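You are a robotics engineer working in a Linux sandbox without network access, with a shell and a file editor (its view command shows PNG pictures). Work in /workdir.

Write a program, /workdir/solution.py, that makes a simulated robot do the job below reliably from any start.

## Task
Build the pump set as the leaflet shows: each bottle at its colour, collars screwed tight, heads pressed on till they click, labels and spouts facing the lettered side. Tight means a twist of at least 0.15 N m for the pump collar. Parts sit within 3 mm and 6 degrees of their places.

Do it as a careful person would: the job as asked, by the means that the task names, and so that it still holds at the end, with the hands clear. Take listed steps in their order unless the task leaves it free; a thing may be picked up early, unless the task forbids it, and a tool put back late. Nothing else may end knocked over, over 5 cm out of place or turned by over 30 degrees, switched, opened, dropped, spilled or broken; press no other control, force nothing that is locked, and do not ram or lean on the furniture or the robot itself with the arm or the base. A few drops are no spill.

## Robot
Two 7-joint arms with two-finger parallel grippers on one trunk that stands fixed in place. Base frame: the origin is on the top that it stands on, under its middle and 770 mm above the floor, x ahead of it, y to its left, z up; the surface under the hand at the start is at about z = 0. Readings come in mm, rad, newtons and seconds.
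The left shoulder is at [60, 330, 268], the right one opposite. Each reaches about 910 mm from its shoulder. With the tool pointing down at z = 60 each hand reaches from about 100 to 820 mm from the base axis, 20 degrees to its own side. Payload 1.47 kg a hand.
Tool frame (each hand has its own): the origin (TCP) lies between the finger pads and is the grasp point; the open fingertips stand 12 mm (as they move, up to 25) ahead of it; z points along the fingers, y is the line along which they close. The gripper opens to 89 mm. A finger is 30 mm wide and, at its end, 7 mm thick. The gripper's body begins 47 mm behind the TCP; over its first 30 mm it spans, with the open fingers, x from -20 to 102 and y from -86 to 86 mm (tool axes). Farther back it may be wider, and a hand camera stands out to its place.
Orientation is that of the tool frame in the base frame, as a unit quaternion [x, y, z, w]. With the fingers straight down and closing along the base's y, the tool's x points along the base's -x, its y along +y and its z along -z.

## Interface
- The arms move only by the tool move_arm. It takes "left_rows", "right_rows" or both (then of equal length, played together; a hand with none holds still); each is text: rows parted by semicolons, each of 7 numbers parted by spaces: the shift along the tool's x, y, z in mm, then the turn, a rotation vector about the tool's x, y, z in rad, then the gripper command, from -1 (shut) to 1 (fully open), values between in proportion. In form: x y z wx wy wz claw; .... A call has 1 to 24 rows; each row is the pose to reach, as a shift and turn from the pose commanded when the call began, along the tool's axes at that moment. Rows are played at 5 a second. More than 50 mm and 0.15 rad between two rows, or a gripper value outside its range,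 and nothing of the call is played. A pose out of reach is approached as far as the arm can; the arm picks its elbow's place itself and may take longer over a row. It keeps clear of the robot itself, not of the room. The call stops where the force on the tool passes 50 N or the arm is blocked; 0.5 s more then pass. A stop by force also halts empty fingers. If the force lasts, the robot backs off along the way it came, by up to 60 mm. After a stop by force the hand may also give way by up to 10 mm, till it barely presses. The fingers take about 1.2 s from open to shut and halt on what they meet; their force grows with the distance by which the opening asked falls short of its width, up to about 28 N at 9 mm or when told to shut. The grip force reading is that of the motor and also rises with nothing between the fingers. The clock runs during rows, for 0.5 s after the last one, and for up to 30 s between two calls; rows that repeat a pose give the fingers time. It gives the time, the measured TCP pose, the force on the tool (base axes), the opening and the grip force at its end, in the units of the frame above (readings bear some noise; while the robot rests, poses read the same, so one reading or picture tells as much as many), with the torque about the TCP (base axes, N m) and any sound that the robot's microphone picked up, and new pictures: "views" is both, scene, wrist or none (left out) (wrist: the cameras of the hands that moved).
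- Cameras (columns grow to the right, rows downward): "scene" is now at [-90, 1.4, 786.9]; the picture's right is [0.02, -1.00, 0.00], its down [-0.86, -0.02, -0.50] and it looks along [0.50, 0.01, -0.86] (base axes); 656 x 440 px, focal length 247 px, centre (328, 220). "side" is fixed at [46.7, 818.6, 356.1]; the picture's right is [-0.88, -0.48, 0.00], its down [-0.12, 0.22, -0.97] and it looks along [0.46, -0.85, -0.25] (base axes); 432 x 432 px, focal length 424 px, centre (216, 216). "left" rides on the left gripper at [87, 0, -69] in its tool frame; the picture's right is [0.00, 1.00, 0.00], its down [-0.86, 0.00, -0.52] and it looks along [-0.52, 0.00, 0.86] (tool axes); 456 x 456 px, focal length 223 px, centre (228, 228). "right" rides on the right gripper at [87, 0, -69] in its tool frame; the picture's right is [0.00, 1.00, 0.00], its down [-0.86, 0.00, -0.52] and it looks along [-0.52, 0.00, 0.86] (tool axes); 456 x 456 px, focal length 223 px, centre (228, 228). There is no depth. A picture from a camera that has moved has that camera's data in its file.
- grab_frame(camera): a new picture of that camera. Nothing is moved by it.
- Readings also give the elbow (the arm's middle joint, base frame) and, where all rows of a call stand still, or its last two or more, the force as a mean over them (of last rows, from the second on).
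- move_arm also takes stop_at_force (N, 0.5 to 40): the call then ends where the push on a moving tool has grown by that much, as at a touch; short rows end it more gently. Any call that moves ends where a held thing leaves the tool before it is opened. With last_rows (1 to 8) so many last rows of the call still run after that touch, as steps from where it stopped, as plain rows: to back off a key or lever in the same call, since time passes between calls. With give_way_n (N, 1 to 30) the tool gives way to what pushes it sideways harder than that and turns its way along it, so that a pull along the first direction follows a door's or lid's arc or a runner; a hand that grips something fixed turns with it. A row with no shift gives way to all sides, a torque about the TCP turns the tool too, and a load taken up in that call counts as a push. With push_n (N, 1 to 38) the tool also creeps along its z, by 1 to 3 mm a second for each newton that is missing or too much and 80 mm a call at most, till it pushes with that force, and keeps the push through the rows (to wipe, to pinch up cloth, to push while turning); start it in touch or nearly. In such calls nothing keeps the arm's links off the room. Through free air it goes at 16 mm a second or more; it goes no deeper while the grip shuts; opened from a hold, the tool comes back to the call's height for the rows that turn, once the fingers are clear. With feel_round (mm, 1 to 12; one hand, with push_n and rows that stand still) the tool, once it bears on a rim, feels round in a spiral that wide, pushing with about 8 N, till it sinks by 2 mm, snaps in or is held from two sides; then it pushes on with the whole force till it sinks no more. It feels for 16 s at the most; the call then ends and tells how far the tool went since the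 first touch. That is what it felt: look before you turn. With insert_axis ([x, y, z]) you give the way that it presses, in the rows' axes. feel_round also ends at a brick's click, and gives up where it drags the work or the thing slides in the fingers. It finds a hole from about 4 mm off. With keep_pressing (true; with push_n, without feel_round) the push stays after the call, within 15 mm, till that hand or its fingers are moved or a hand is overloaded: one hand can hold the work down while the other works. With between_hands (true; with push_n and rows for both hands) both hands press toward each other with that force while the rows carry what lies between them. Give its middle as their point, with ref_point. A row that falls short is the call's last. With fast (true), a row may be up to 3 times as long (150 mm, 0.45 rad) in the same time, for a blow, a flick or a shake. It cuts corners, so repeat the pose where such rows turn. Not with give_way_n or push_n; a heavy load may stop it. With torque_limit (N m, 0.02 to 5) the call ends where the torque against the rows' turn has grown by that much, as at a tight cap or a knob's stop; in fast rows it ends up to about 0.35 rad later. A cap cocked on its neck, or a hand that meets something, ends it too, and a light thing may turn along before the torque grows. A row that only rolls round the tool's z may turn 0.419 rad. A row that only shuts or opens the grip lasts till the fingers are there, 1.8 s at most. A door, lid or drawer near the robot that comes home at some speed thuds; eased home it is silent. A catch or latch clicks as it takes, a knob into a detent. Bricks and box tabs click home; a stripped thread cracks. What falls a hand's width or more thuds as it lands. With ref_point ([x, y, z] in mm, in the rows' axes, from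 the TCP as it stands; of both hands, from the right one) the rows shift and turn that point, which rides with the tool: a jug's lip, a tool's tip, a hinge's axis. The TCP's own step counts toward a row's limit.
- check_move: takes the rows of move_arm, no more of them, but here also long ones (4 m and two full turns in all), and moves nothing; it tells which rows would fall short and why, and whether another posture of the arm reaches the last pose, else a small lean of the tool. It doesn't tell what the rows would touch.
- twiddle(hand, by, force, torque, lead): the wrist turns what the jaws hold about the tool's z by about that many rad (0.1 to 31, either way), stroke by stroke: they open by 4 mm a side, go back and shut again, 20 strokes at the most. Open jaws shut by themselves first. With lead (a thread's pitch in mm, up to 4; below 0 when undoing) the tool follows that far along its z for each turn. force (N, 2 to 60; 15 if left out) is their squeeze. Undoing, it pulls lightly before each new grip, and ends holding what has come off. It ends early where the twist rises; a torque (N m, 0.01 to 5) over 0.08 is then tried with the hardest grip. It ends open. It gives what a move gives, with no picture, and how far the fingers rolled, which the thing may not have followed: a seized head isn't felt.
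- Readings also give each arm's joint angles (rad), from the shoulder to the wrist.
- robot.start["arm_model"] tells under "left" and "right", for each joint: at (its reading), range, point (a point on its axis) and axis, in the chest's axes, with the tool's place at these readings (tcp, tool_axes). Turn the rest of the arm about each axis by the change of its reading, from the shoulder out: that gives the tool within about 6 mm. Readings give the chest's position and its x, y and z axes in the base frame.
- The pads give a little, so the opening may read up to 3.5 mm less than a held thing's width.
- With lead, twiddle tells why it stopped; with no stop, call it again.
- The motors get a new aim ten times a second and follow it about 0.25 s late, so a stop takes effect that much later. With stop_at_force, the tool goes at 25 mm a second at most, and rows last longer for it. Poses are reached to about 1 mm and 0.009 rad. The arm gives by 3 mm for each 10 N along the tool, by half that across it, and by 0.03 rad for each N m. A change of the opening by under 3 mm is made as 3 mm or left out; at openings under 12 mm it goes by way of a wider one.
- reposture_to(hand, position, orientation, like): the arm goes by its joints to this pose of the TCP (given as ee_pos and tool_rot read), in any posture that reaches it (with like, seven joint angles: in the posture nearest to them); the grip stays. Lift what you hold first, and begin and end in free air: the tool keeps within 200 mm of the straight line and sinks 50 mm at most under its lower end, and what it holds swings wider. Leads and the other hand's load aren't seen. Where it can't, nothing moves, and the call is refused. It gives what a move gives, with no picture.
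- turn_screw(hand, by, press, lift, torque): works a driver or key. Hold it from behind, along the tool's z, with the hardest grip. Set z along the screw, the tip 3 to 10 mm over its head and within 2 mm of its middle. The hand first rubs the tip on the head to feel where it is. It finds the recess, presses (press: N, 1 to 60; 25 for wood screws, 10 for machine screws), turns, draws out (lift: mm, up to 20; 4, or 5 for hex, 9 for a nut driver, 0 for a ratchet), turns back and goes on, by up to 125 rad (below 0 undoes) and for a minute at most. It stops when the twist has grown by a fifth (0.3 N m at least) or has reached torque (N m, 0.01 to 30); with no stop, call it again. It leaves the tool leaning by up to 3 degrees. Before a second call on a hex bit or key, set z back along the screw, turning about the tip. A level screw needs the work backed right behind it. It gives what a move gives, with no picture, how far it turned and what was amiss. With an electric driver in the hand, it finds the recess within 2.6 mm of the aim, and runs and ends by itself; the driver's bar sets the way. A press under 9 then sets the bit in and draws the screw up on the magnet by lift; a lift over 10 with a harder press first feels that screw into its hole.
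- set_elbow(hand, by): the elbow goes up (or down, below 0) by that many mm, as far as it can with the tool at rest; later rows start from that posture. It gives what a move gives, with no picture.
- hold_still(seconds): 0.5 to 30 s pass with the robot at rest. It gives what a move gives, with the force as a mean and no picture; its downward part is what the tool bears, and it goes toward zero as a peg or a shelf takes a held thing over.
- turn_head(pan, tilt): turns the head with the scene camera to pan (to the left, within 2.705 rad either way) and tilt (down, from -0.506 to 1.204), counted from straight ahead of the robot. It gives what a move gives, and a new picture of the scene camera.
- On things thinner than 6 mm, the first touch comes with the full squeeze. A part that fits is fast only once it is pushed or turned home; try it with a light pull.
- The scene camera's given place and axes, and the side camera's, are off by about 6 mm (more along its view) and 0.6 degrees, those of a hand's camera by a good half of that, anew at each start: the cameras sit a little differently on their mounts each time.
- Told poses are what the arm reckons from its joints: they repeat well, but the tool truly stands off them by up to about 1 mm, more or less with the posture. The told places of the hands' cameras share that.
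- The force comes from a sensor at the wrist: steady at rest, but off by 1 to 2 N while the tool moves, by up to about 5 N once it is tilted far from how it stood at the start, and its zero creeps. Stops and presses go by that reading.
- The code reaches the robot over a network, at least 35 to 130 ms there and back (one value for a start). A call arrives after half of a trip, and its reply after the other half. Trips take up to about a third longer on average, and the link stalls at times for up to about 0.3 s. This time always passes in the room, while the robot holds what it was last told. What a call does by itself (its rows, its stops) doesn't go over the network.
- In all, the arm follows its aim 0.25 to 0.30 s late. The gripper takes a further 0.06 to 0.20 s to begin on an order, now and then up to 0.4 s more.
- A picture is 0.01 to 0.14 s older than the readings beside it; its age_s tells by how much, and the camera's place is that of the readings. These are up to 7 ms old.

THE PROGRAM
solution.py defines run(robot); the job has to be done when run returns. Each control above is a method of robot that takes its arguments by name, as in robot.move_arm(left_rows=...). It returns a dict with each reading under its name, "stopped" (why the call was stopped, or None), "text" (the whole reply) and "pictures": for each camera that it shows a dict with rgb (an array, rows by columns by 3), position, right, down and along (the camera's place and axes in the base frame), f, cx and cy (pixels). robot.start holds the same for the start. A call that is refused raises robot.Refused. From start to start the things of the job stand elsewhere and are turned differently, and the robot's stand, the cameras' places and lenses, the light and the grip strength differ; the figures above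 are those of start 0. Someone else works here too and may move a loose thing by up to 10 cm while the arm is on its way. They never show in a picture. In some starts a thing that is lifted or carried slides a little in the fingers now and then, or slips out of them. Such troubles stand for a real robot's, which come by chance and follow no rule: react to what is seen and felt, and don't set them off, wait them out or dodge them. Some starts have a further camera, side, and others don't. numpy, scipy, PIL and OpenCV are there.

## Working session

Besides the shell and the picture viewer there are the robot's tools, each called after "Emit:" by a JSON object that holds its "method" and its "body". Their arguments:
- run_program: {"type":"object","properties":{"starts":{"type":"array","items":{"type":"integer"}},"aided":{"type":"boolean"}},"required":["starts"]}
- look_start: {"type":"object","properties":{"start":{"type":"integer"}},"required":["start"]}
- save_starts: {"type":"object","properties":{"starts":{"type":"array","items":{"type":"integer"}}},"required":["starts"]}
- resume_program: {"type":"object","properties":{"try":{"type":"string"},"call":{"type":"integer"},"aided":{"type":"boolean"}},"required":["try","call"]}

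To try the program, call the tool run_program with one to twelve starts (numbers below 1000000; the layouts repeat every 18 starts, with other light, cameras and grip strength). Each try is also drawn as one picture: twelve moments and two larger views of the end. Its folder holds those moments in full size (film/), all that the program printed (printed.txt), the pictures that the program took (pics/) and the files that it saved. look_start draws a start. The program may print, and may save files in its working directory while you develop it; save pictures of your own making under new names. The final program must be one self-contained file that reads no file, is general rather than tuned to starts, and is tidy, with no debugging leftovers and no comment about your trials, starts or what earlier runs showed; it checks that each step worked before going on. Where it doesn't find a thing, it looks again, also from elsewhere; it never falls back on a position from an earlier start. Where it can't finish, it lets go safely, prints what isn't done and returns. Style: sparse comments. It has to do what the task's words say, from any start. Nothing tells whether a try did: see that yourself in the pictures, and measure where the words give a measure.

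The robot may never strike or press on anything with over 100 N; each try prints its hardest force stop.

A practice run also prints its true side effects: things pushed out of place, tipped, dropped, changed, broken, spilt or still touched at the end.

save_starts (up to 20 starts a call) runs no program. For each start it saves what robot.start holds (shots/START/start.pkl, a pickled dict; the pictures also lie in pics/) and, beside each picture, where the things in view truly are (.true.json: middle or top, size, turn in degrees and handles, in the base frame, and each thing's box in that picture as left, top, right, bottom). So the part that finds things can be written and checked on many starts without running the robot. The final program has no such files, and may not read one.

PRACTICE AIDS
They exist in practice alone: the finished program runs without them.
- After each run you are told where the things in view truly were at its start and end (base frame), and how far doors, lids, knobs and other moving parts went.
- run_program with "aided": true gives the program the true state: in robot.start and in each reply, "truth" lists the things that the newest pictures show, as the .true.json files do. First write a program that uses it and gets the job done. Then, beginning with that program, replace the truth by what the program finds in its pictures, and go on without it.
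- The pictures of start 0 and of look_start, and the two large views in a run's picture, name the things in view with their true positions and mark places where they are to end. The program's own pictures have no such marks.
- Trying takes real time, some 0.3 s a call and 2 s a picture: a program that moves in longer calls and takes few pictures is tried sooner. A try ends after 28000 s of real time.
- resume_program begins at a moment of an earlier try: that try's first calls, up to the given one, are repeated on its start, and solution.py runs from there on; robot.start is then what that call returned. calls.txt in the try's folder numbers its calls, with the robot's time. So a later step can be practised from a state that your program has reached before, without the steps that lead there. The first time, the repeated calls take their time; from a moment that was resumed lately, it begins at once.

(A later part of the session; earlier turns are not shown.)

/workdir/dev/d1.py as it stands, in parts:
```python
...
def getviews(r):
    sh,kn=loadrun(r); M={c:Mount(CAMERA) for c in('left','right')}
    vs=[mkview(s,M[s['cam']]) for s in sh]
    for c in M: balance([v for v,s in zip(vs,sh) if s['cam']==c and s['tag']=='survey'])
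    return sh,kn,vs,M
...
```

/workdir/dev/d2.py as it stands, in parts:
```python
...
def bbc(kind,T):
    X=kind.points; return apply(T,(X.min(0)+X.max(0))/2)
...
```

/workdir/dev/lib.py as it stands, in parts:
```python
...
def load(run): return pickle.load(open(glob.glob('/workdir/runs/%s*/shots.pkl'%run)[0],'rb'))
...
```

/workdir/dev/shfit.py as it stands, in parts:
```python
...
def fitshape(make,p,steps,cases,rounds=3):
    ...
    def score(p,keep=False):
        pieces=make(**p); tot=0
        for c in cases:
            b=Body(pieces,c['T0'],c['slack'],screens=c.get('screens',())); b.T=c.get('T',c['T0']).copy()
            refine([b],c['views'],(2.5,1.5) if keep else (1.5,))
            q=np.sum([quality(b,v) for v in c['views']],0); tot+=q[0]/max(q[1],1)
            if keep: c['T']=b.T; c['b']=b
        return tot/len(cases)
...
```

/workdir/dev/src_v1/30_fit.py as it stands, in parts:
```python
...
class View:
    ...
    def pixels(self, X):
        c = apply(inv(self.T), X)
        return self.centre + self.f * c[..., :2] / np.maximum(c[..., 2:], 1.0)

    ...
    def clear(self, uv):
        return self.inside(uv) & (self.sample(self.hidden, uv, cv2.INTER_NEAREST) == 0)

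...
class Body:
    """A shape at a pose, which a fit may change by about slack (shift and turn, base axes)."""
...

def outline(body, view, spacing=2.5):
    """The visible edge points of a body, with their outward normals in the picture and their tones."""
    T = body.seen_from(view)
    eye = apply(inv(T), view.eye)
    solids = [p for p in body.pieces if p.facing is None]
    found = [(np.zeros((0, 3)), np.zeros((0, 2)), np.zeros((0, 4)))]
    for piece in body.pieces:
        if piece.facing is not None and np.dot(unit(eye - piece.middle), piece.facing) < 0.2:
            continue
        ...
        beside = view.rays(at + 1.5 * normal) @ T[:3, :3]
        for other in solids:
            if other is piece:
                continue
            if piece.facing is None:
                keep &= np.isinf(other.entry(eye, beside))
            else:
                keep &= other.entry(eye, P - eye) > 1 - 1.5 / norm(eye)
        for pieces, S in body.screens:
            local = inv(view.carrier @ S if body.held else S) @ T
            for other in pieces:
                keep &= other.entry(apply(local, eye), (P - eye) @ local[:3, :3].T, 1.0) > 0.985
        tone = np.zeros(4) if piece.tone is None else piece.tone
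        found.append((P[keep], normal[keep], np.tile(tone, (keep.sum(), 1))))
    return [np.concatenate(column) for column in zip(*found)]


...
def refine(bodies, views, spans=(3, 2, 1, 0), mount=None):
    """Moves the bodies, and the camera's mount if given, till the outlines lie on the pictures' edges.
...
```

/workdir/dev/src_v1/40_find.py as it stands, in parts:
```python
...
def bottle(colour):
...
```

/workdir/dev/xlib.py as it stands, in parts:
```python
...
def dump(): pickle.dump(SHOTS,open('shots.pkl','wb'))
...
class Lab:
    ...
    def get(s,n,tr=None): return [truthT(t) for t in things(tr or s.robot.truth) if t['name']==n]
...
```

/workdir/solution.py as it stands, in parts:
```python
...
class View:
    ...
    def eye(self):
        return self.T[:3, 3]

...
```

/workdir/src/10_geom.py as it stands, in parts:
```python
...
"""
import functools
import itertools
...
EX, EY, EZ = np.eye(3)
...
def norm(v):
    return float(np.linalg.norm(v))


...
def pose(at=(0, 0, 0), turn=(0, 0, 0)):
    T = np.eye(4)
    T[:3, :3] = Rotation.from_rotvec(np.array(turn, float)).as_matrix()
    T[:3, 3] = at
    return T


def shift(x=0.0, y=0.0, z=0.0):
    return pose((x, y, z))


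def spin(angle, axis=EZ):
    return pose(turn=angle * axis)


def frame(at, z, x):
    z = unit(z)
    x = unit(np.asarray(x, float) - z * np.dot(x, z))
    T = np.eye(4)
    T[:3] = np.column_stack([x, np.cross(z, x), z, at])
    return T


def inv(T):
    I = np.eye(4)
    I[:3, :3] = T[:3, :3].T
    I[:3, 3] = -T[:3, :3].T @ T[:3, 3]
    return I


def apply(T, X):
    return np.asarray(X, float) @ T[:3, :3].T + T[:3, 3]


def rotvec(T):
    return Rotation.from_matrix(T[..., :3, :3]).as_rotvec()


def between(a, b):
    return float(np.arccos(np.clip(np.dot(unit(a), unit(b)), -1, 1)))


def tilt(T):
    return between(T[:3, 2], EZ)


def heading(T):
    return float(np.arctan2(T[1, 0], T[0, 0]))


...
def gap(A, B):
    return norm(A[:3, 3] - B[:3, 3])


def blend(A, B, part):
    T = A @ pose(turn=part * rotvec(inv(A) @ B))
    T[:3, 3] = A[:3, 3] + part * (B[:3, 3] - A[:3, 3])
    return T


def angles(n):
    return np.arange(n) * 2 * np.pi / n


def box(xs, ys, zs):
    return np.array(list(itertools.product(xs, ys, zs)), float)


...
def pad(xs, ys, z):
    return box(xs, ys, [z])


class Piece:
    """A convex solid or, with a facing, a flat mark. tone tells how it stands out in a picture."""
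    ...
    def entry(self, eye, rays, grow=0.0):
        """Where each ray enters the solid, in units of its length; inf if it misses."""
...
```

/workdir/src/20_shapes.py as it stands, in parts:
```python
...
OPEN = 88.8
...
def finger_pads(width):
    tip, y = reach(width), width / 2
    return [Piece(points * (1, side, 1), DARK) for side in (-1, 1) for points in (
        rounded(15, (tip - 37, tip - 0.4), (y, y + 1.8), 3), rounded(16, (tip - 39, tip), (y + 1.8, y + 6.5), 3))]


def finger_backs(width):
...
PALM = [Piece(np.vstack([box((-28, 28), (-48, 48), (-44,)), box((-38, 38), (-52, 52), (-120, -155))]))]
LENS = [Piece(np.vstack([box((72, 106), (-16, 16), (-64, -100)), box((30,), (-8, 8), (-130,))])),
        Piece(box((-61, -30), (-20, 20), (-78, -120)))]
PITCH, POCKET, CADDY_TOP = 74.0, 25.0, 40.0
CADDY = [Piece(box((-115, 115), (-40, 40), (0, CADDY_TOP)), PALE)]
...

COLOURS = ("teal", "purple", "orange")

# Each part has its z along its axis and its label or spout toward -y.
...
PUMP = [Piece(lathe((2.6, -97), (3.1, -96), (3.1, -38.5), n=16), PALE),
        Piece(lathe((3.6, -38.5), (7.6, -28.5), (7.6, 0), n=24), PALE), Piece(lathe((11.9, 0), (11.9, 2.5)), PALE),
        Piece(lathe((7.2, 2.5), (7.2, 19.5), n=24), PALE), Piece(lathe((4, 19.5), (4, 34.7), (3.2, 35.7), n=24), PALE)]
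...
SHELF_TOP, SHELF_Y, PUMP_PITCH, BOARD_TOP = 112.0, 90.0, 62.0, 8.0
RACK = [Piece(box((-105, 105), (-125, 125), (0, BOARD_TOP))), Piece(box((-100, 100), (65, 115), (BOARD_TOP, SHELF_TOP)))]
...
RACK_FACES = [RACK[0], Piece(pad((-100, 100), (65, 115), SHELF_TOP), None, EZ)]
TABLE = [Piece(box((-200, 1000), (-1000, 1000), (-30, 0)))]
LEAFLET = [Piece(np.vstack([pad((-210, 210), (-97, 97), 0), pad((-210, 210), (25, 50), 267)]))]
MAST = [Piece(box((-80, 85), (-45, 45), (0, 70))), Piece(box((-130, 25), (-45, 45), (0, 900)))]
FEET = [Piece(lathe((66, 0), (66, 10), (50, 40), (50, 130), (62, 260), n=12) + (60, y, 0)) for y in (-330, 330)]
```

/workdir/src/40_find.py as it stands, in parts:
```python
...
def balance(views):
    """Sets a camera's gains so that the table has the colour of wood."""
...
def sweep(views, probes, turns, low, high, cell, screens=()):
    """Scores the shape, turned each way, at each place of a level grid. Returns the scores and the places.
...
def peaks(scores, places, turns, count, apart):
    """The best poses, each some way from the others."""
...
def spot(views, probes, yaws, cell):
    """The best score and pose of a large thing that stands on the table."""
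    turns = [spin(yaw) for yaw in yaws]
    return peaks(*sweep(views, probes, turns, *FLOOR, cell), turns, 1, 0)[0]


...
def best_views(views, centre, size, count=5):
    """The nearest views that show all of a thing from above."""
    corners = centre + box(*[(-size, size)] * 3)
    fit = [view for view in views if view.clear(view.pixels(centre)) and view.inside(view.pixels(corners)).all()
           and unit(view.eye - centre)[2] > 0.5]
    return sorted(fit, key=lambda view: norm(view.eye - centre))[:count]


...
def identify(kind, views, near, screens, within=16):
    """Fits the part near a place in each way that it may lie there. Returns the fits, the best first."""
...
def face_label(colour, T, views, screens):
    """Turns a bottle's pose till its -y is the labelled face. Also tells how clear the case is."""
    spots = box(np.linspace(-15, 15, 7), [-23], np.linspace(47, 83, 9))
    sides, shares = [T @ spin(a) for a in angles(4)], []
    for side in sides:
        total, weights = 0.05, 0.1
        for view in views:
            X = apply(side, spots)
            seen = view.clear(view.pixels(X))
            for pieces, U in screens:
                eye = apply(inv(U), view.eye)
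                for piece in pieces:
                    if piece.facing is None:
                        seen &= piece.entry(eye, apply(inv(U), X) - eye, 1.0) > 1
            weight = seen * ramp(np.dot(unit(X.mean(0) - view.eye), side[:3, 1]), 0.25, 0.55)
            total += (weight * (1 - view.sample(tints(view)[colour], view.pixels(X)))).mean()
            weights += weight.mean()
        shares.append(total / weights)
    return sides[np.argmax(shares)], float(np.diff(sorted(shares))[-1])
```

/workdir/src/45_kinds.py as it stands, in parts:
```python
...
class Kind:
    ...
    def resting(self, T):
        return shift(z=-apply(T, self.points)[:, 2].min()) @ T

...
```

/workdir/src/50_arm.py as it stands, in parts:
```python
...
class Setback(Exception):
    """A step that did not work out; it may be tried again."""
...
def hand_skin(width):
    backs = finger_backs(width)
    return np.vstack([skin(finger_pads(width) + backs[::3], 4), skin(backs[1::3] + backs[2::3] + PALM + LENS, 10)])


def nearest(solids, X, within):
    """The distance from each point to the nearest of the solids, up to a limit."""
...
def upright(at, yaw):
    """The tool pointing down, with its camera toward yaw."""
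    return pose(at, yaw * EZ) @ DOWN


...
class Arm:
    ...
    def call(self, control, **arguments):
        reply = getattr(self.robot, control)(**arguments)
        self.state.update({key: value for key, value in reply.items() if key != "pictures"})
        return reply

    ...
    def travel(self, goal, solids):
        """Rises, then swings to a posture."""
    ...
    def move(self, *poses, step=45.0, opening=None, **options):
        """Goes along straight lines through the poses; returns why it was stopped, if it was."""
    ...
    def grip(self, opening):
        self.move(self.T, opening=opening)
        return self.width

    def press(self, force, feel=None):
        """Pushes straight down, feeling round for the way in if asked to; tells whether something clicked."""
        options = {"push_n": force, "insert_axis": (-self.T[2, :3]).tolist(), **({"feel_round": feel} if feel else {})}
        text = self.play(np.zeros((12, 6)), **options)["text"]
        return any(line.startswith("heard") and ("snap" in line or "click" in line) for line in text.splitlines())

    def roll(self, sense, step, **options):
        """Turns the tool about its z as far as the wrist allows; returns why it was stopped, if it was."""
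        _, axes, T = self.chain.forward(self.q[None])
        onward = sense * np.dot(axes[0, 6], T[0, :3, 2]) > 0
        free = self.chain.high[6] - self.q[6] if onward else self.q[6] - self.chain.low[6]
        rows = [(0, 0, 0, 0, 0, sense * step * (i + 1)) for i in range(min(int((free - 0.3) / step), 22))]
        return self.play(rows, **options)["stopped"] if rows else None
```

```bash
cd /workdir; cat > src/60_world.py <<'E'


# ---------------------------------------------------------------- what is where

class Surprise(Setback):
    """Something isn't where it was thought to be; the table has to be looked over again."""


class Part:
    """A loose part. T is its pose in the base frame or, while it is held, in the tool's."""

    def __init__(self, kind, T, views, sure):
        self.kind, self.T, self.views, self.sure = kind, T, views, sure
        self.grasp, self.origin = None, T

    @property
    def centre(self):
        return apply(self.T, self.kind.middle)


def level(kind, T):
    """Stands a nearly upright part straight."""
    if tilt(T) > 0.1:
        return T
    return pose(apply(T, kind.middle), heading(T) * EZ) @ pose(-kind.middle)


class World:
    def __init__(self):
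        self.caddy = self.rack = self.leaflet = None
        self.fence = -480.0
        self.loose, self.stacks, self.tight = [], [[], [], []], [False] * 3

    def seat(self, kind, k):
        sunk = THREAD * (kind is COLLARS and self.tight[k])
        return self.caddy @ shift(PITCH * (k - 1), 0, kind.level - sunk)

    def seated(self, but=None):
        return [(kind.pieces, self.seat(kind, k)) for k, stack in enumerate(self.stacks) for kind in stack if (kind, k) != but]

    def fixtures(self):
        return [(MAST + FEET, np.eye(4)), (LEAFLET, self.leaflet), (RACK[1:2], self.rack @ shift(z=-2))]

    def screens(self, but=None):
        """What may hide a part from a camera."""
        return (self.fixtures() + [(CADDY[:1], self.caddy)] + self.seated(but)
                + [(part.kind.pieces, part.T) for part in self.loose if part is not but and part.kind in BOTTLES])

    def solids(self, but=None):
        """What the arms have to keep clear of. The sides of the table aren't looked over, so they count as full."""
        solids = [(MAST + [Piece(box((100, 700), (-1000, self.fence), (0, 340)))], np.eye(4))]
        if self.leaflet is None:
            return solids + [([Piece(box((430, 900), (-480, 700), (0, 275)))], np.eye(4))]
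        return (solids + [(LEAFLET, self.leaflet), (RACK, self.rack), (CADDY, self.caddy)] + self.seated(but)
                + [(part.kind.pieces, part.T) for part in self.loose if part is not but])

    def find_fixtures(self, views):
        filled = [(colour, 0.3, pad(PITCH * (k - 1) + np.array([-17, 17]), (-17, 17), 100))
                  for k, colour in enumerate(COLOURS) if self.stacks[k]]
        score, caddy = spot(views, CADDY_PROBES + filled, angles(60), 4)
        other, rack = spot(views, RACK_PROBES, angles(60), 6)
        if min(score, other) < 0.6:
            raise Surprise("the caddy or the rack isn't in sight")
        self.caddy, self.rack = caddy, rack
        if self.leaflet is None:
            self.fence = rack[1, 3] - 230
        self.leaflet = spot(views, LEAFLET_PROBES, np.radians(np.arange(-130, -49, 4)), 8)[1]

    def track_caddy(self, views, spans=(6, 4, 2, 0)):
        fit = refine([Body(CADDY, self.caddy, (3, 3, 0.2, 0.001, 0.001, 0.03), screens=self.fixtures() + self.seated())], views, spans)
        if fit.support < 0.5:
            raise Surprise("the caddy has moved")
        self.caddy = fit.T

    def find_parts(self, views, held):
        """Makes a new list of the loose parts."""
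        self.rack = refine([Body(RACK_FACES, self.rack, (10, 10, 0.5, 0.001, 0.001, 0.1), screens=self.fixtures())],
                           views, (10, 6, 4, 2, 0)).T
        self.loose = []
        for x in (-PUMP_PITCH, 0, PUMP_PITCH):
            T = self.rack @ shift(x, SHELF_Y, SHELF_TOP)
            near = best_views(views, T[:3, 3], 20)
            fit = refine([Body(PUMP[2:], T, (3, 3, 0.3, 0.003, 0.003, 0))], near, (3, 2, 0))
            if fit.support > 0.45:
                self.loose.append(Part(PUMPS, fit.T, near, True))
        for kind in BOTTLES + [PUMPS, COLLARS, HEADS]:
            known = [part.kind for part in self.loose + held] + sum(self.stacks, [])
            missing = (1 if kind in BOTTLES else 3) - known.count(kind)
            if missing > 0:
                self.loose += self.search(kind, missing, views)

    def search(self, kind, count, views):
        screens, large = self.screens(), kind.length > 100
        turns = kind.turns(24 if large else 12, [4])
        scores, places = sweep(views, kind.probes, turns, *FLOOR, 5 if kind in BOTTLES else 3, screens)
        scores[:, nearest(screens, np.dstack([places, np.full(places.shape[:2], 30)]), 9) < 6] = -9
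        found = []
        for score, T in peaks(scores, places, turns, count + 2, 60 if large else 28):
            if score > 0.25 and sum(fit.support > 0.7 for _, fit, _ in found) < count:
                centre = apply(T, kind.middle)
                near = best_views(views, centre, 0.4 * kind.length)
                if len(near) > 1:
                    fits = identify(kind, near, centre, screens, 24 if large else 14)
                    taken = [part.centre for part in self.loose] + [apply(fit.T, kind.middle) for _, fit, _ in found]
                    if fits[0].merit > 0.8 and all(norm(apply(fits[0].T, kind.middle) - other) > 15 for other in taken):
                        found.append((fits[0].merit + 0.5 * score, fits[0], near))
        found.sort(key=lambda entry: -entry[0])
        return [Part(kind, level(kind, fit.T), views if kind in BOTTLES else near, fit.support > 0.65 and tilt(fit.T) < 0.1)
                for _, fit, near in found[:count]]

    def track(self, part, views, spans):
        """Follows a loose part in new pictures."""
        kind, lean = part.kind, 0.004 if tilt(part.T) < 0.02 else 0.02
        fit = refine([Body(kind.pieces, part.T, (2, 2, 0.4, lean, lean, 0.05), kind.middle, screens=self.screens(part))], views, spans)
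        if fit.support < 0.45:
            raise Surprise("the %s has moved" % kind.name)
        part.T = fit.T

    def on_seat(self, kind, k, views, rises=(0,), slack=(0.7, 0.7, 2, 0.005, 0.005, 0.1)):
        """Fits a part at or over its place on a bottle."""
        pieces = PUMP[2:] if kind is PUMPS else kind.pieces
        screens = [(CADDY[:1], self.caddy)] + [(shape, T) for shape, T in self.seated((kind, k))
                                               if gap(T, self.seat(kind, k)) > 0 and (kind not in BOTTLES or True)]
        fits = [refine([Body([piece.plain() for piece in pieces], shift(z=rise) @ self.seat(kind, k), slack, kind.middle, screens=screens)],
                       views, (3, 2, 1, 0)) for rise in rises]
        return max(fits, key=lambda fit: fit.support)
E
python3 - <<'E'
p='/workdir/src/60_world.py'; s=open(p).read()
s=s.replace('''        screens = [(CADDY[:1], self.caddy)] + [(shape, T) for shape, T in self.seated((kind, k))
                                               if gap(T, self.seat(kind, k)) > 0 and (kind not in BOTTLES or True)]
''','''        screens = [(CADDY[:1], self.caddy)] + self.seated((kind, k))
''')
s=s.replace('''        pieces = PUMP[2:] if kind is PUMPS else kind.pieces
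''','''        pieces = [Piece(piece.points) for piece in PUMP[2:]] if kind is PUMPS else kind.pieces
''').replace('Body([piece.plain() for piece in pieces], ','Body(pieces, ')
open(p,'w').write(s)
p='/workdir/src/20_shapes.py'; s=open(p).read()
s=s.replace('COLOURS = ("teal", "purple", "orange")','COLOURS = ("teal", "purple", "orange")\nTHREAD = 6.0')
open(p,'w').write(s)
E
cat > src/70_job.py <<'E'


# ---------------------------------------------------------------- the job

# Where each hand looks the table over from: x, y and the bearing of its camera in degrees.
LOOKOUTS = {"left": [(380, 90, -20), (270, 190, -140), (440, 340, 0), (330, 400, 100)],
            "right": [(320, -340, -100), (440, -280, 0), (260, -120, 140), (380, -20, 20)]}
BACK = shift(z=-45)
Way = collections.namedtuple("Way", "cost index arm posture")


def hand_pieces(width):
    return finger_pads(width) + finger_backs(width) + PALM + LENS


class Job:
    def __init__(self, robot):
        state = dict(robot.start)
        self.arms = left, right = Arm(robot, "left", state), Arm(robot, "right", state)
        left.other, right.other = right, left
        self.world = World()
        self.surveys, self.stale, self.calibrated = 0, True, set()
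        self.failed = []

    # ------------------------------------------------------------ getting there

    def ways(self, arms, paths, costs, width, but=None, load=(), count=10, **options):
        """The paths of the tool that are free and within reach, the best first."""
        solids, X = self.world.solids(but), hand_skin(width)
        around = solids + [(FEET + TABLE, np.eye(4))]
        costs = np.array(costs, float) + [between(path[-1][:3, 2], -EZ) for path in paths]
        for k, path in enumerate(paths):
            if between(path[-1][:3, 2], -EZ) > 0.85 or nearest(around, apply(path[-1], X), 2).min() < 1.0:
                costs[k] = np.inf
                continue
            passed = [shift(z=z) @ path[-1] for z in (8, 40)] + [blend(path[0], path[-1], 0.5), path[0], shift(z=60) @ path[0]]
            room = nearest(around, np.vstack([apply(T, X[::2]) for T in passed]), 12).min()
            costs[k] += np.inf if room < 2 else np.interp(room, (2, 5, 10), (4, 1.5, 0))
        found = []
        for arm in arms:
            own = costs + [2.0 * sum(name == arm.name and gap(T, path[-1]) < 8 and norm(rotvec(inv(T) @ path[-1])) < 0.5
                                     for name, T in self.failed) for path in paths]
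            order = [k for k in np.argsort(own) if own[k] < np.inf]
            if norm(paths[0][-1][:2, 3] - arm.chain.points[0, :2]) < 820:
                for first in range(0, min(len(order), 3 * count), count):
                    some = order[first:first + count]
                    extra, postures = arm.postures([paths[k] for k in some], solids, width, load, **options)
                    found += [Way(own[k] + c, k, arm, q) for k, c, q in zip(some, extra, postures) if c < np.inf]
                    if extra.min() < 2:
                        break
        return sorted(found, key=lambda way: way.cost)

    def park(self, arm):
        if not arm.aside:
            arm.travel(arm.rest, self.world.solids())

    def go(self, way):
        self.park(way.arm.other)
        way.arm.travel(way.posture, self.world.solids())

    def peek(self, arms, target, bearing, out, up):
        """A picture of a point, taken from about that bearing; none if no hand can get there."""
        options = [(turn, rise) for turn in (0, -0.45, 0.45, -0.9, 0.9) for rise in (0, 50, 100)]
        paths = [[upright(target + apply(spin(bearing + turn), (out, 0, up + rise)), bearing + turn)] for turn, rise in options]
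        costs = [1.5 * abs(turn) + rise / 50 for turn, rise in options]
        for arm in arms:
            width = arm.load.grasp.width if arm.load else arm.opening
            for way in self.ways([arm], paths, costs, width, load=arm.carried, count=5)[:1]:
                with contextlib.suppress(Setback):
                    self.go(way)
                    arm.move(paths[way.index][0])
                    return [arm.look()]
        return []

    def nearest_first(self, point):
        """The free arms, the one that is handier for a point first."""
        return sorted((arm for arm in self.arms if not arm.load), key=lambda arm: 150 * arm.aside - arm.side * point[1])

    def circle(self, arms, target, up):
        away = target - arms[0].chain.points[0]
        return [view for turn in (-1.6, 0, 1.6) for view in self.peek(arms, target, np.arctan2(away[1], away[0]) + turn, 0, up)]

    # ------------------------------------------------------------ looking

    def survey(self):
        """Looks the table over, each time from other places, and finds what is on it."""
        world, views = self.world, []
        aside = (0, 0, 0) if not self.surveys else np.random.default_rng(self.surveys).uniform(-1, 1, 3) * (40, 40, 0.5)
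        self.surveys += 1
        for arm in self.arms:
            own = []
            if not arm.load and arm.opening < OPEN:
                arm.grip(OPEN)
            for x, y, bearing in LOOKOUTS[arm.name]:
                own += self.peek([arm], np.array([x + aside[0], y + aside[1], 0]), np.radians(bearing) + aside[2], 0, 330)
            if own:
                balance(own)
            views += own
        world.find_fixtures(views)
        for arm in self.arms:
            if arm not in self.calibrated:
                views += self.calibrate(arm, views)
        world.track_caddy(views, (10, 6, 4, 2, 0))
        world.find_parts(views, [arm.load for arm in self.arms if arm.load])
        self.stale = False

    def calibrate(self, arm, views):
        world = self.world
        away = world.caddy[:3, 3] - arm.chain.points[0]
        near = [view for turn in (-2.1, 0, 2.1)
                for view in self.peek([arm], world.caddy[:3, 3], np.arctan2(away[1], away[0]) + turn, 0, 150)]
        fit = len(near) > 1 and calibrate(near, [view for view in views if view.mount is arm.mount], world.caddy)
        if not fit or fit.support < 0.75:
            arm.mount.T = arm.mount.told.copy()
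            raise Surprise("the caddy isn't where it was seen")
        world.caddy = fit.T
        self.calibrated.add(arm)
        return near

    def examine(self, part):
        """Makes sure how a loose part lies, and which face of a bottle has the label."""
        world, kind = self.world, part.kind
        arms, screens = self.nearest_first(part.centre), world.screens(part)
        if not part.sure:
            close = self.circle(arms, part.centre, 0.5 * kind.length + 70)
            fit = identify(kind, (close + best_views(part.views, part.centre, 0.4 * kind.length))[:5], part.centre, screens, 12)[0]
            if fit.support < 0.5:
                raise Surprise("the %s isn't where it was seen" % kind.name)
            part.T, part.views, part.sure = level(kind, fit.T), close + part.views, True
        if kind in BOTTLES:
            for _ in range(4):
                part.T, margin = face_label(kind.tint, part.T, part.views, screens)
                if margin > 0.2:
                    return
                facing = -part.T[:3, 1] if abs(part.T[2, 1]) < 0.7 else part.T[:3, 0] * np.random.choice((-1, 1))
                part.views = part.views + self.peek(arms, part.centre, np.arctan2(facing[1], facing[0]), 90, 110)
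            raise Surprise("the %s's label isn't to be seen" % kind.name)

    def check_load(self, arm, view):
        """Finds how the part sits in the fingers by now."""
        part = arm.load
        screens = [(finger_pads(arm.width) + finger_backs(arm.width), np.eye(4))]

        def fit(T, spans):
            body = Body(part.kind.pieces, T, (0.7, 0.2, 1, 0.006, 0.03, 0.04 if part.kind is HEADS else 0.006),
                        part.grasp.pinch, True, screens)
            return refine([body], [view], spans)

        self.check_grip(arm)
        best = fit(part.T, (3, 2, 1, 0))
        if best.support < 0.6:
            pinch = apply(part.T, part.grasp.pinch)
            slid = [pose(pinch + (x, 0, z), turn * EY) @ pose(-pinch) @ part.T
                    for x in (-5, 0, 5) for z in (0, 6) for turn in (-0.2, 0, 0.2)]
            best = max([best] + [fit(fit(T, (6, 4, 3)).T, (2, 1, 0)) for T in slid], key=lambda body: body.support)
        if best.support > 0.35:
            part.T = best.T

    def check_grip(self, arm):
        if arm.load and arm.width < 0.5 * arm.load.grasp.width:
            name, arm.load = arm.load.kind.name, None
            raise Surprise("the %s slipped from the fingers" % name)

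    # ------------------------------------------------------------ fetching

    def ways_in(self, arm, kind, k, grasp, tool):
        """The ways to a part's place with the tool at that pose in the part's frame, and the part's turn for each."""
        seat, turns = self.world.seat(kind, k), [spin(a) for a in angles(12 if kind.round else 1)]
        paths = [[shift(z=kind.entry + 10) @ seat @ turn @ tool, seat @ turn @ tool] for turn in turns]
        ways = self.ways([arm], paths, np.zeros(len(paths)), grasp.opening, load=apply(inv(tool), kind.corners), count=6)
        return [(way, turns[way.index]) for way in ways]

    def plan(self, part, k):
        """The best way to take a part, so that one hand or the other can bring it to its place."""
        kind, best, onward = part.kind, (np.inf, None, None), {}
        for giving in (False, True):
            grasps = [grasp for grasp in kind.grasps if grasp.gives == giving and grasp.cost < best[0]]
            paths = [[part.T @ grasp.T @ BACK, part.T @ grasp.T] for grasp in grasps]
            costs = [grasp.cost if between(path[1][:3, 2], -EZ) < 0.85 and
                     nearest([(kind.pieces, inv(grasp.T))], hand_skin(grasp.opening), 2).min() > 1 else np.inf
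                     for grasp, path in zip(grasps, paths)]
            for way in self.ways(self.arms, paths, costs, grasps[0].opening, part) if grasps else ():
                grasp = grasps[way.index]
                if way.cost + 0.3 < best[0]:
                    key = way.arm, grasp.cost if kind.round else way.index
                    if not giving and key not in onward:
                        onward[key] = min([w.cost for w, _ in self.ways_in(way.arm, kind, k, grasp, grasp.T)] + [np.inf])
                    best = min(best, (way.cost + (0 if giving else onward[key]), way, grasp), key=lambda entry: entry[0])
        return best[1:]

    def fetch(self, kind, k):
        """Picks up a part of this kind; returns the arm that holds it."""
        parts = sorted((part for part in self.world.loose if part.kind is kind),
                       key=lambda part: (sum(gap(T, part.T) < 60 for _, T in self.failed), not part.sure, tilt(part.T) > 0.1))
        for part in parts:
            self.examine(part)
            way, grasp = self.plan(part, k)
            if way:
                self.failed.append((way.arm.name, part.T @ grasp.T))
                self.pick(part, way, grasp)
                self.failed.pop()
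                return way.arm
        raise Surprise("no %s is %s" % (kind.name, "within reach" if parts else "in sight"))

    def pick(self, part, way, grasp):
        arm, world = way.arm, self.world
        self.go(way)
        far = arm.look()
        world.track(part, [far], (5, 3, 2, 0))
        arm.move(part.T @ grasp.T @ BACK, opening=grasp.opening)
        world.track(part, [arm.look()], (4, 3, 2, 1, 0))
        goal = part.T @ grasp.T
        arm.move(goal @ shift(z=-28), step=10)
        arm.move(goal, step=6, stop_at_force=6)
        if gap(arm.T, goal) > 3 or abs(arm.grip(0) - grasp.width) > 4:
            self.let_go(arm, grasp)
            raise Surprise("the %s wasn't taken" % part.kind.name)
        world.loose.remove(part)
        part.origin, part.grasp, part.T, arm.load = part.T, grasp, inv(grasp.T), part
        arm.move(shift(z=20) @ arm.T, step=7)
        self.check_grip(arm)

    def let_go(self, arm, grasp):
        arm.grip(grasp.opening)
        arm.load = None
        arm.move(arm.T @ shift(z=-15), arm.T @ BACK, step=12)

    def hand_over(self, giver, k):
        """Passes a part that is held by its lower end to the other hand; returns that hand."""
        part, taker, solids = giver.load, giver.other, self.world.solids()
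        kind, standoff = part.kind, shift(z=-70)
        hand = [(hand_pieces(part.grasp.opening), inv(part.T))]
        offers = []
        for grasp in kind.grasps:
            if not grasp.gives:
                X = hand_skin(grasp.opening)
                room = nearest(hand, np.vstack([apply(grasp.T @ shift(z=z), X) for z in (0, -30)]), 10).min()
                if room > 2.5:
                    offers.append((grasp.cost + np.interp(room, (2.5, 5, 10), (3, 1, 0)), grasp))
        offers.sort(key=lambda offer: offer[0])
        meetings = [frame((330, 0, 320), (np.sin(swing), taker.side * np.cos(swing), rise), EX) @ spin(a) @ pose(-part.grasp.pinch)
                    for swing in (0, -0.6) for rise in (0, 0.9) for a in angles(8)]
        giving, postures = giver.postures([[M @ inv(part.T)] for M in meetings], solids, giver.width, giver.carried)
        meetings = [(giving[i], meetings[i], postures[i]) for i in np.argsort(giving)[:14] if giving[i] < np.inf]
        best = np.inf, None, None
        for cost, grasp in offers[:10] if meetings else ():
            if cost + 2 < best[0]:
                cost += min([way.cost for way, _ in self.ways_in(taker, kind, k, grasp, grasp.T)] + [np.inf])
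            if cost + 2 < best[0]:
                taking, _ = taker.postures([[M @ grasp.T @ standoff, M @ grasp.T] for _, M, _ in meetings], solids, grasp.opening,
                                           beside=giver.rest)
                best = min([best] + [(cost + c + own, grasp, q) for (c, _, q), own in zip(meetings, taking)], key=lambda entry: entry[0])
        cost, grasp, posture = best
        if cost == np.inf:
            self.put_down(giver)
            raise Surprise("the %s can't be passed on" % kind.name)
        self.go(Way(cost, 0, giver, posture))
        self.check_load(giver, giver.look())
        goal = giver.T @ part.T @ grasp.T
        taker.grip(grasp.opening)
        costs, postures = taker.postures([[goal @ standoff, goal]], solids, grasp.opening, beside=giver.q)
        if costs[0] == np.inf:
            raise Setback("the other hand can't reach the %s" % kind.name)
        taker.travel(postures[0], solids)
        taker.move(goal @ standoff)
        self.check_load(giver, giver.look())
        goal = giver.T @ part.T @ grasp.T
        taker.move(goal @ shift(z=-28), step=10)
        taker.move(goal, step=6, stop_at_force=5)
        if gap(taker.T, goal) > 3 or abs(taker.grip(0) - grasp.width) > 4:
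            self.let_go(taker, grasp)
            taker.move(taker.T @ BACK)
            raise Setback("the %s wasn't taken over" % kind.name)
        self.let_go(giver, part.grasp)
        part.grasp, part.T, taker.load = grasp, inv(grasp.T), part
        giver.move(giver.T @ shift(z=-30))
        return taker

    def put_down(self, arm):
        """Sets what the hand holds on a free spot of the table."""
        part, solids = arm.load, self.world.solids() + [(FEET, np.eye(4))]
        spots = pad(range(200, 501, 30), range(-300, 301, 30), 10)
        free = nearest(solids, spots, 110) - 0.1 * np.linalg.norm(spots - (330, 100 * arm.side, 0), axis=1)
        goals = [part.origin] + [pose(spots[free.argmax()] * (1, 1, 0)) @ spin(a) @ part.kind.resting(T)
                                 for T in (pose(-part.kind.middle), pose(turn=rotvec(part.origin))) for a in angles(8)]
        paths = [[shift(z=15) @ T @ inv(part.T), T @ inv(part.T)] for T in goals]
        ways = self.ways([arm], paths, [1] + [0] * 16, part.grasp.opening, load=arm.carried)
        if not ways:
            raise Setback("there is no place for the %s" % part.kind.name)
        self.go(ways[0])
        start, end = paths[ways[0].index]
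        arm.move(start)
        arm.move(shift(z=-3) @ end, step=5, stop_at_force=3)
        self.let_go(arm, part.grasp)
        self.stale = True

    # ------------------------------------------------------------ building

    def aim(self, kind, k, view):
        """The pose that a part is to take, on the axis of what is there already."""
        world = self.world
        world.track_caddy([view])
        seat = world.seat(kind, k)
        if world.stacks[k]:
            under = world.stacks[k][-1]
            fit = world.on_seat(under, k, [view], slack=(0.7, 0.7, 0.2, 0.002, 0.002, 0.03))
            if fit.support > 0.5:
                seat[:2, 3] = fit.T[:2, 3]
        return seat

    def insert(self, arm, k):
        part, world = arm.load, self.world
        kind = part.kind
        ways = self.ways_in(arm, kind, k, part.grasp, inv(part.T))
        if not ways:
            self.put_down(arm)
            raise Surprise("the %s can't be brought to its place as it is held" % kind.name)
        way, turn = ways[0]
        self.go(way)
        hover = shift(z=kind.entry + 9)
        for look in range(4):
            view = arm.look()
            self.check_load(arm, view)
            goal = self.aim(kind, k, view) @ turn @ inv(part.T)
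            there = gap(arm.T, hover @ goal) < 3
            arm.move(hover @ goal, step=30)
            if there:
                break

        def left():
            return arm.T[2, 3] - goal[2, 3]

        def sink(force):
            return arm.move(shift(z=-left() - 2.5) @ arm.T, step=5, stop_at_force=force)

        arm.move(shift(z=-2.5) @ goal, step=5, stop_at_force=4)
        if kind is HEADS:
            done = arm.press(25, 3) or left() < kind.drop or arm.press(36)
        else:
            if left() > kind.drop:
                arm.press(8, 3.5)
            if left() > 2:
                sink(8)
            done = False
        self.check_grip(arm)
        if not done and left() > kind.drop:
            arm.move(shift(z=kind.entry + 9 - left()) @ arm.T, step=10)
            raise Setback("the %s didn't go in" % kind.name)
        self.let_go(arm, part.grasp)
        world.stacks[k].append(kind)
        self.check_seat(arm, kind, k)

    def check_seat(self, arm, kind, k):
        """Makes sure that the part stayed in its place; returns its pose."""
        world, views = self.world, [arm.look()]
        world.track_caddy(views)
        seat, fit = world.seat(kind, k), world.on_seat(kind, k, views)
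        if fit.support < 0.5 or gap(fit.T, seat) > 3:
            views += self.circle([arm], apply(seat, kind.middle), 100)
            fit = world.on_seat(kind, k, views, (0, 5, 12, 28), (3, 3, 4, 0.1, 0.1, 0.2))
            if fit.support < 0.3 or gap(fit.T, seat) > 4.5:
                world.stacks[k].pop()
                if fit.support < 0.5:
                    raise Surprise("the %s isn't in its place" % kind.name)
                world.loose.append(Part(kind, fit.T, views, True))
                raise Setback("the %s sits too high" % kind.name)
        return fit.T

    def install(self, kind, k):
        if kind not in self.world.stacks[k]:
            arm = next((arm for arm in self.arms if arm.load), None) or self.fetch(kind, k)
            self.insert(self.hand_over(arm, k) if arm.load.grasp.gives else arm, k)

    def regrip(self, kind, k, roll):
        """Takes hold, from straight above, of a part that is in its place; returns the arm, the grasp and the part's pose."""
        world = self.world
        grasps = [grasp for grasp in kind.grasps if grasp.cost == 0]
        seat = world.seat(kind, k)
        ways = self.ways(self.nearest_first(seat[:3, 3]), [[seat @ grasp.T @ BACK, seat @ grasp.T] for grasp in grasps],
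                         np.zeros(len(grasps)), grasps[0].opening, (kind, k), count=16, roll=roll)
        if not ways:
            raise Setback("the %s is out of reach" % kind.name)
        way = min(ways, key=lambda way: way.cost + way.arm.aside)
        arm, grasp = way.arm, grasps[way.index]
        self.go(way)
        world.track_caddy([arm.look()])
        arm.move(world.seat(kind, k) @ grasp.T @ BACK, opening=grasp.opening)
        view = arm.look()
        world.track_caddy([view])
        fit = world.on_seat(kind, k, [view], (0, -4), (0.7, 0.7, 1, 0.001, 0.001, 0.1))
        goal = fit.T @ grasp.T
        arm.move(goal @ shift(z=-28), step=10)
        arm.move(goal, step=6, stop_at_force=6)
        if gap(arm.T, goal) > 3 or abs(arm.grip(0) - grasp.width) > 4:
            self.let_go(arm, grasp)
            raise Surprise("the %s wasn't taken" % kind.name)
        return arm, grasp, fit.T

    def tighten(self, k):
        arm, grasp, _ = self.regrip(COLLARS, k, (0, 3.5))
        for _ in range(7):
            if "torque" in (arm.roll(1, 0.25, push_n=4, torque_limit=0.18) or ""):
                break
            arm.grip(grasp.opening)
            arm.roll(-1, 0.4)
            arm.grip(0)
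        for _ in range(3):
            stopped = arm.call("twiddle", hand=arm.name, by=4, torque=0.25, lead=3)["stopped"] or ""
            if "torque" in stopped:
                break
        arm.opening = arm.width
        arm.move(arm.T @ shift(z=-15), arm.T @ BACK, step=12)
        if "torque" not in stopped:
            raise Setback("a collar doesn't come tight")
        self.world.tight[k] = True
        self.check_seat(arm, COLLARS, k)

    def front_view(self):
        world = self.world
        front = -world.caddy[:3, 1]
        views = self.peek(self.nearest_first(world.caddy[:3, 3]), apply(world.caddy, (0, 0, 80)), np.arctan2(front[1], front[0]), 100, 130)
        if views:
            world.track_caddy(views)
        return views

    def check_labels(self):
        world, views = self.world, self.front_view()
        for k, kind in enumerate(BOTTLES):
            if views and world.stacks[k] == [kind]:
                seat = world.seat(kind, k)
                if tuple(face_label(kind.tint, seat, views, world.screens((kind, k)))[0][:3, 1]) != tuple(seat[:3, 1]):
                    world.stacks[k].pop()
                    world.loose.append(Part(kind, seat, views, True))
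        for k, kind in enumerate(BOTTLES):
            self.install(kind, k)

    def point_spout(self, k):
        for _ in range(3):
            views = self.front_view()
            seat = self.world.seat(HEADS, k)
            fit = self.world.on_seat(HEADS, k, views)
            if abs(heading(inv(seat) @ fit.T)) < 0.06:
                return
            arm, grasp, T = self.regrip(HEADS, k, (-0.3, 0.3))
            arm.move(arm.T @ spin(heading(inv(seat) @ T)))
            self.let_go(arm, grasp)
        raise Setback("a spout stays askew")

    def persist(self, step, *arguments):
        """Tries a step until it works; returns why it was given up, if it was."""
        for _ in range(7):
            try:
                if self.stale:
                    self.survey()
                return step(*arguments)
            except Setback as setback:
                reason, self.stale = str(setback), self.stale or isinstance(setback, Surprise)
                for arm in self.arms:
                    try:
                        self.check_grip(arm)
                    except Surprise:
                        self.stale = True
        return reason

    def steps(self):
        for k, kind in enumerate(BOTTLES):
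            yield "the %s in its pocket" % kind.name, self.install, kind, k
        yield "the labels to the front", self.check_labels
        for k, colour in enumerate(COLOURS):
            yield "the pump of the %s bottle" % colour, self.install, PUMPS, k
        for k, colour in enumerate(COLOURS):
            yield "the collar of the %s bottle" % colour, self.install, COLLARS, k
            yield "tightening the %s bottle's collar" % colour, self.tighten, k
        for k, colour in enumerate(COLOURS):
            yield "the head of the %s bottle" % colour, self.install, HEADS, k
        for k, colour in enumerate(COLOURS):
            yield "the check of the %s bottle's spout" % colour, self.point_spout, k

    def finish(self):
        for arm in self.arms:
            for _ in range(2):
                with contextlib.suppress(Setback, arm.robot.Refused):
                    if arm.load:
                        self.put_down(arm)
                    self.park(arm)


def run(robot):
    job = Job(robot)
    steps = list(job.steps())
    try:
        while steps:
            reason = job.persist(*steps[0][1:])
            if reason:
                print("Gave up: %s." % reason)
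                break
            steps.pop(0)
    finally:
        job.finish()
    print("Not done: %s." % "; ".join(step[0] for step in steps) if steps else "The pump set is built.")
E
sed -i 's/^import functools/import collections\nimport contextlib\nimport functools/' src/10_geom.py; cat src/*.py > /tmp/s.py; python3 -m pyflakes /tmp/s.py 2>&1 | head; cd dev; time python3 -c "from lib import *; print([len(k.grasps) for k in BOTTLES+[PUMPS,COLLARS,HEADS]],[len(k.corners) for k in BOTTLES+[PUMPS,COLLARS,HEADS]],len(hand_skin(40.)))"
```

```text
python3.13: No module named pyflakes
[88, 88, 88, 692, 772, 672] [47, 47, 47, 11, 18, 8] 1712
real	0m0.633s
user	0m0.676s
sys	0m0.085s
```

```bash
cd /workdir/dev; cat > w1.py <<'E'
from d5 import *
for k in range(int(sys.argv[1]),18,2):
    sh,kn,vs,M=getviews(RUNS[k]); t=time.time(); w=World(); w.find_fixtures(vs[:8])
    for c in M:
        w.caddy=calibrate([v for v,s in zip(vs,sh) if s['cam']==c and s['tag']=='cal'],[v for v,s in zip(vs,sh) if s['cam']==c and s['tag']=='survey'],w.caddy).T
    use=[v for v,s in zip(vs,sh) if s['tag']!='close']
    w.track_caddy(use); w.find_parts(use,[]); line='%d %.0fs'%(k,time.time()-t)
    for p in w.loose:
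        name={'pump':'dip'}.get(p.kind.name,p.kind.name.split()[0]); c=bbc(p.kind,p.T)
        tr=min([t for t in kn if name in t['name']],key=lambda t:norm(c-t['centre'])); d=norm(c-tr['centre'])
        line+=' %s%s%.1f'%(p.kind.name[0] if name!='dip' else 'd','' if p.sure else '?',d)+('' if tilt(p.T)<.01 and tr['tilt']<1 else '(%d/%d)'%(np.degrees(tilt(p.T)),tr['tilt']))
        if not p.sure:
            p.T=level(p.kind,identify(p.kind,best_views(vs,p.centre,.4*p.kind.length),p.centre,w.screens(p),12)[0].T)
        if p.kind in BOTTLES: p.T=face_label(p.kind.tint,p.T,vs,w.screens(p))[0]
    print(line,len(w.loose),flush=True)
    pickle.dump(dict(caddy=w.caddy,rack=w.rack,leaflet=w.leaflet,fence=w.fence,parts=[(p.kind.name,p.T) for p in w.loose]),open('world_%d.pkl'%k,'wb'))
E
export OMP_NUM_THREADS=1 OPENBLAS_NUM_THREADS=1; (python3 w1.py 0 > o1.txt &  python3 w1.py 1 > o2.txt; wait); cat o1.txt o2.txt
```

```text
Traceback (most recent call last):
  File "/workdir/dev/w1.py", line 7, in <module>
    w.track_caddy(use); w.find_parts(use,[]); line='%d %.0fs'%(k,time.time()-t)
                        ~~~~~~~~~~~~^^^^^^^^
  File "/workdir/src/60_world.py", line 90, in find_parts
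    self.loose += self.search(kind, missing, views)
                  ~~~~~~~~~~~^^^^^^^^^^^^^^^^^^^^^^
  File "/workdir/src/60_world.py", line 103, in search
    fits = identify(kind, near, centre, screens, 24 if large else 14)
  File "/workdir/src/40_find.py", line 161, in identify
    poses = [fit.T for fit in ranked(poses, (6, 4, 4, 3, 0))[:4]]
                              ~~~~~~^^^^^^^^^^^^^^^^^^^^^^^^
  File "/workdir/src/40_find.py", line 147, in ranked
    fits = [refine([Body(kind.pieces, T, (6, 6, 4, 0.25, 0.25, 0.3), kind.middle, screens=screens)], views, spans)
            ~~~~~~^^^^^^^^^^^^^^^^^^^^^^^^^^^^^^^^^^^^^^^^^^^^^^^^^^^^^^^^^^^^^^^^^^^^^^^^^^^^^^^^^^^^^^^^^^^^^^^^
  File "/workdir/src/30_fit.py", line 166, in refine
    P, normal, tone = outline(body, view)
                      ~~~~~~~^^^^^^^^^^^^
  File "/workdir/src/30_fit.py", line 132, in outline
    keep &= other.entry(apply(local, eye), (P - eye) @ local[:3, :3].T, 1.0) > 0.985
            ~~~~~~~~~~~^^^^^^^^^^^^^^^^^^^^^^^^^^^^^^^^^^^^^^^^^^^^^^^^^^^^^
  File "/workdir/src/10_geom.py", line 129, in entry
    slope = rays @ self.planes[:, :3].T
                   ^^^^^^^^^^^
AttributeError: 'Piece' object has no attribute 'planes'
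Traceback (most recent call last):
  File "/workdir/dev/w1.py", line 7, in <module>
    w.track_caddy(use); w.find_parts(use,[]); line='%d %.0fs'%(k,time.time()-t)
                        ~~~~~~~~~~~~^^^^^^^^
  File "/workdir/src/60_world.py", line 90, in find_parts
    self.loose += self.search(kind, missing, views)
                  ~~~~~~~~~~~^^^^^^^^^^^^^^^^^^^^^^
  File "/workdir/src/60_world.py", line 103, in search
    fits = identify(kind, near, centre, screens, 24 if large else 14)
  File "/workdir/src/40_find.py", line 161, in identify
    poses = [fit.T for fit in ranked(poses, (6, 4, 4, 3, 0))[:4]]
                              ~~~~~~^^^^^^^^^^^^^^^^^^^^^^^^
  File "/workdir/src/40_find.py", line 147, in ranked
    fits = [refine([Body(kind.pieces, T, (6, 6, 4, 0.25, 0.25, 0.3), kind.middle, screens=screens)], views, spans)
            ~~~~~~^^^^^^^^^^^^^^^^^^^^^^^^^^^^^^^^^^^^^^^^^^^^^^^^^^^^^^^^^^^^^^^^^^^^^^^^^^^^^^^^^^^^^^^^^^^^^^^^
  File "/workdir/src/30_fit.py", line 166, in refine
    P, normal, tone = outline(body, view)
                      ~~~~~~~^^^^^^^^^^^^
  File "/workdir/src/30_fit.py", line 132, in outline
    keep &= other.entry(apply(local, eye), (P - eye) @ local[:3, :3].T, 1.0) > 0.985
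            ~~~~~~~~~~~^^^^^^^^^^^^^^^^^^^^^^^^^^^^^^^^^^^^^^^^^^^^^^^^^^^^^
  File "/workdir/src/10_geom.py", line 129, in entry
    slope = rays @ self.planes[:, :3].T
                   ^^^^^^^^^^^
AttributeError: 'Piece' object has no attribute 'planes'
```

```bash
cd /workdir; python3 - <<'E'
p='src/30_fit.py'; s=open(p).read()
s=s.replace('''def outline(body''','''def in_sight(screens, eye, X):
    """Which points are not hidden from the eye."""
    seen = np.ones(len(X), bool)
    centre = X.mean(0)
    spread = np.linalg.norm(X - centre, axis=1).max()
    for pieces, T in screens:
        back = inv(T)
        start, ray = apply(back, eye), back[:3, :3] @ (centre - eye)
        for piece in pieces:
            along = np.clip(np.dot(piece.middle - start, ray) / np.dot(ray, ray), 0, 1)
            if piece.facing is None and norm(start + along * ray - piece.middle) < piece.radius + spread + 1:
                seen &= piece.entry(start, (X - eye) @ T[:3, :3], 1.0) > 0.985
    return seen


def outline(body''')
s=s.replace('''        for pieces, S in body.screens:
            local = inv(view.carrier @ S if body.held else S) @ T
            for other in pieces:
                keep &= other.entry(apply(local, eye), (P - eye) @ local[:3, :3].T, 1.0) > 0.985
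''','')
s=s.replace('''    return [np.concatenate(column) for column in zip(*found)]
''','''    P, normal, tone = (np.concatenate(column) for column in zip(*found))
    keep = in_sight(body.screens, apply(body.T, eye), apply(body.T, P)) if len(P) else slice(0)
    return P[keep], normal[keep], tone[keep]
''')
open(p,'w').write(s)
p='src/40_find.py'; s=open(p).read()
s=s.replace('''            seen = view.clear(view.pixels(X))
            for pieces, U in screens:
                eye = apply(inv(U), view.eye)
                for piece in pieces:
                    if piece.facing is None:
                        seen &= piece.entry(eye, apply(inv(U), X) - eye, 1.0) > 1
''','''            seen = view.clear(view.pixels(X)) & in_sight(screens, view.eye, X)
''')
open(p,'w').write(s)
E
cd dev; export OMP_NUM_THREADS=1 OPENBLAS_NUM_THREADS=1; (python3 w1.py 0 > o1.txt &  python3 w1.py 1 > o2.txt; wait); cat o1.txt o2.txt
```

```text
0 18s d1.3 d1.2 d1.2 t2.5 p1.2 o?0.6(89/90) c1.3 c?1.3(26/26) c?2.1(16/22) h1.2 h1.3 h?1.3(175/180) 12
2 16s d0.3 d0.4 d0.4 t0.8 p0.9 o0.5 c?0.8(18/23) c?0.8(6/0) c?2.6(25/22) h1.5 h?2.2(8/0) h?1.4(174/180) 12
4 16s d1.7 d1.2 d1.2 t0.6 p0.9 o0.3 c0.5 c1.1 c0.8 h1.3 h1.4 h?1.5(72/75) 12
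6 22s t1.8 p1.3 o?0.7(90/90) c?1.4(23/22) c1.1 c1.3 h1.6 h1.4 h1.3 9
8 18s d1.8 d1.7 d1.9 t1.0 p?0.7(14/15) o1.0 c1.4 c?0.9(9/0) c1.0 h0.3 h0.7 h1.3 12
10 16s d1.4 d1.4 d1.4 t1.9 p1.9 o1.4 c?0.8(22/21) c0.9 c?1.0(7/0) h1.7 h1.1 h?1.5(176/180) 12
12 17s d0.9 d0.7 d0.8 t1.5 p1.9 o1.3 c1.0 c0.8 c0.8 h?0.8(72/75) h0.8 h?1.9(10/0) 12
14 17s d1.1 d1.0 d1.0 t0.9 p1.1 o?2.2(89/90) c0.6 c?0.9(6/0) c1.4 h?1.2(8/0) h1.1 h?1.1(26/24) 12
16 19s d1.1 d0.8 t0.6 p?0.5(11/12) o0.7 d?298.0(84/0) c?1.9(16/23) c0.7 c0.5 h0.5 h0.4 h1.0 12
1 20s d1.4 t1.0 p1.5 o1.0 c0.9 c0.7 c0.8 h1.0 h0.8 h?0.4(178/180) 10
3 23s t0.6 p0.9 o?1.4(13/13) c0.8 c?1.5(13/21) c1.5 h1.5 h1.6 h1.0 9
5 16s d1.4 d1.4 d1.3 t0.4 p1.0 o0.7 c1.2 c?0.7(13/21) c0.8 h0.9 h1.0 h1.4 12
7 18s d1.2 d0.9 d1.1 t1.6 p?3.9(91/90) o1.9 c?1.2(5/0) c1.6 c?1.1(5/0) h?2.0(10/0) h?1.5(175/180) h1.4 12
9 19s d0.5 d0.7 d0.5 t1.0 p1.6 o?33.7(87/90) c0.2 c0.9 c0.8 h0.9 h?1.6(88/90) h?0.8(177/180) 12
11 16s d0.6 d1.0 d0.4 t0.6 p0.9 o0.7 c0.4 c0.8 c1.1 h1.3 h?0.3(75/75) h0.9 12
13 17s d0.4 d0.4 d0.4 t1.2 p1.6 o2.0 c?1.4(28/26) c1.9 c1.4 h1.5 h1.6 h?0.5(6/0) 12
15 18s d0.9 d0.9 d0.8 t1.3 p?0.7(88/90) o0.8 c0.5 c0.6 c1.0 h1.3 h?0.8(90/90) h1.3 12
17 21s d1.4 d1.0 t1.5 p0.6 o?2.4(93/90) c1.3 c0.8 c1.3 h0.9 h1.1 h0.7 11
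```

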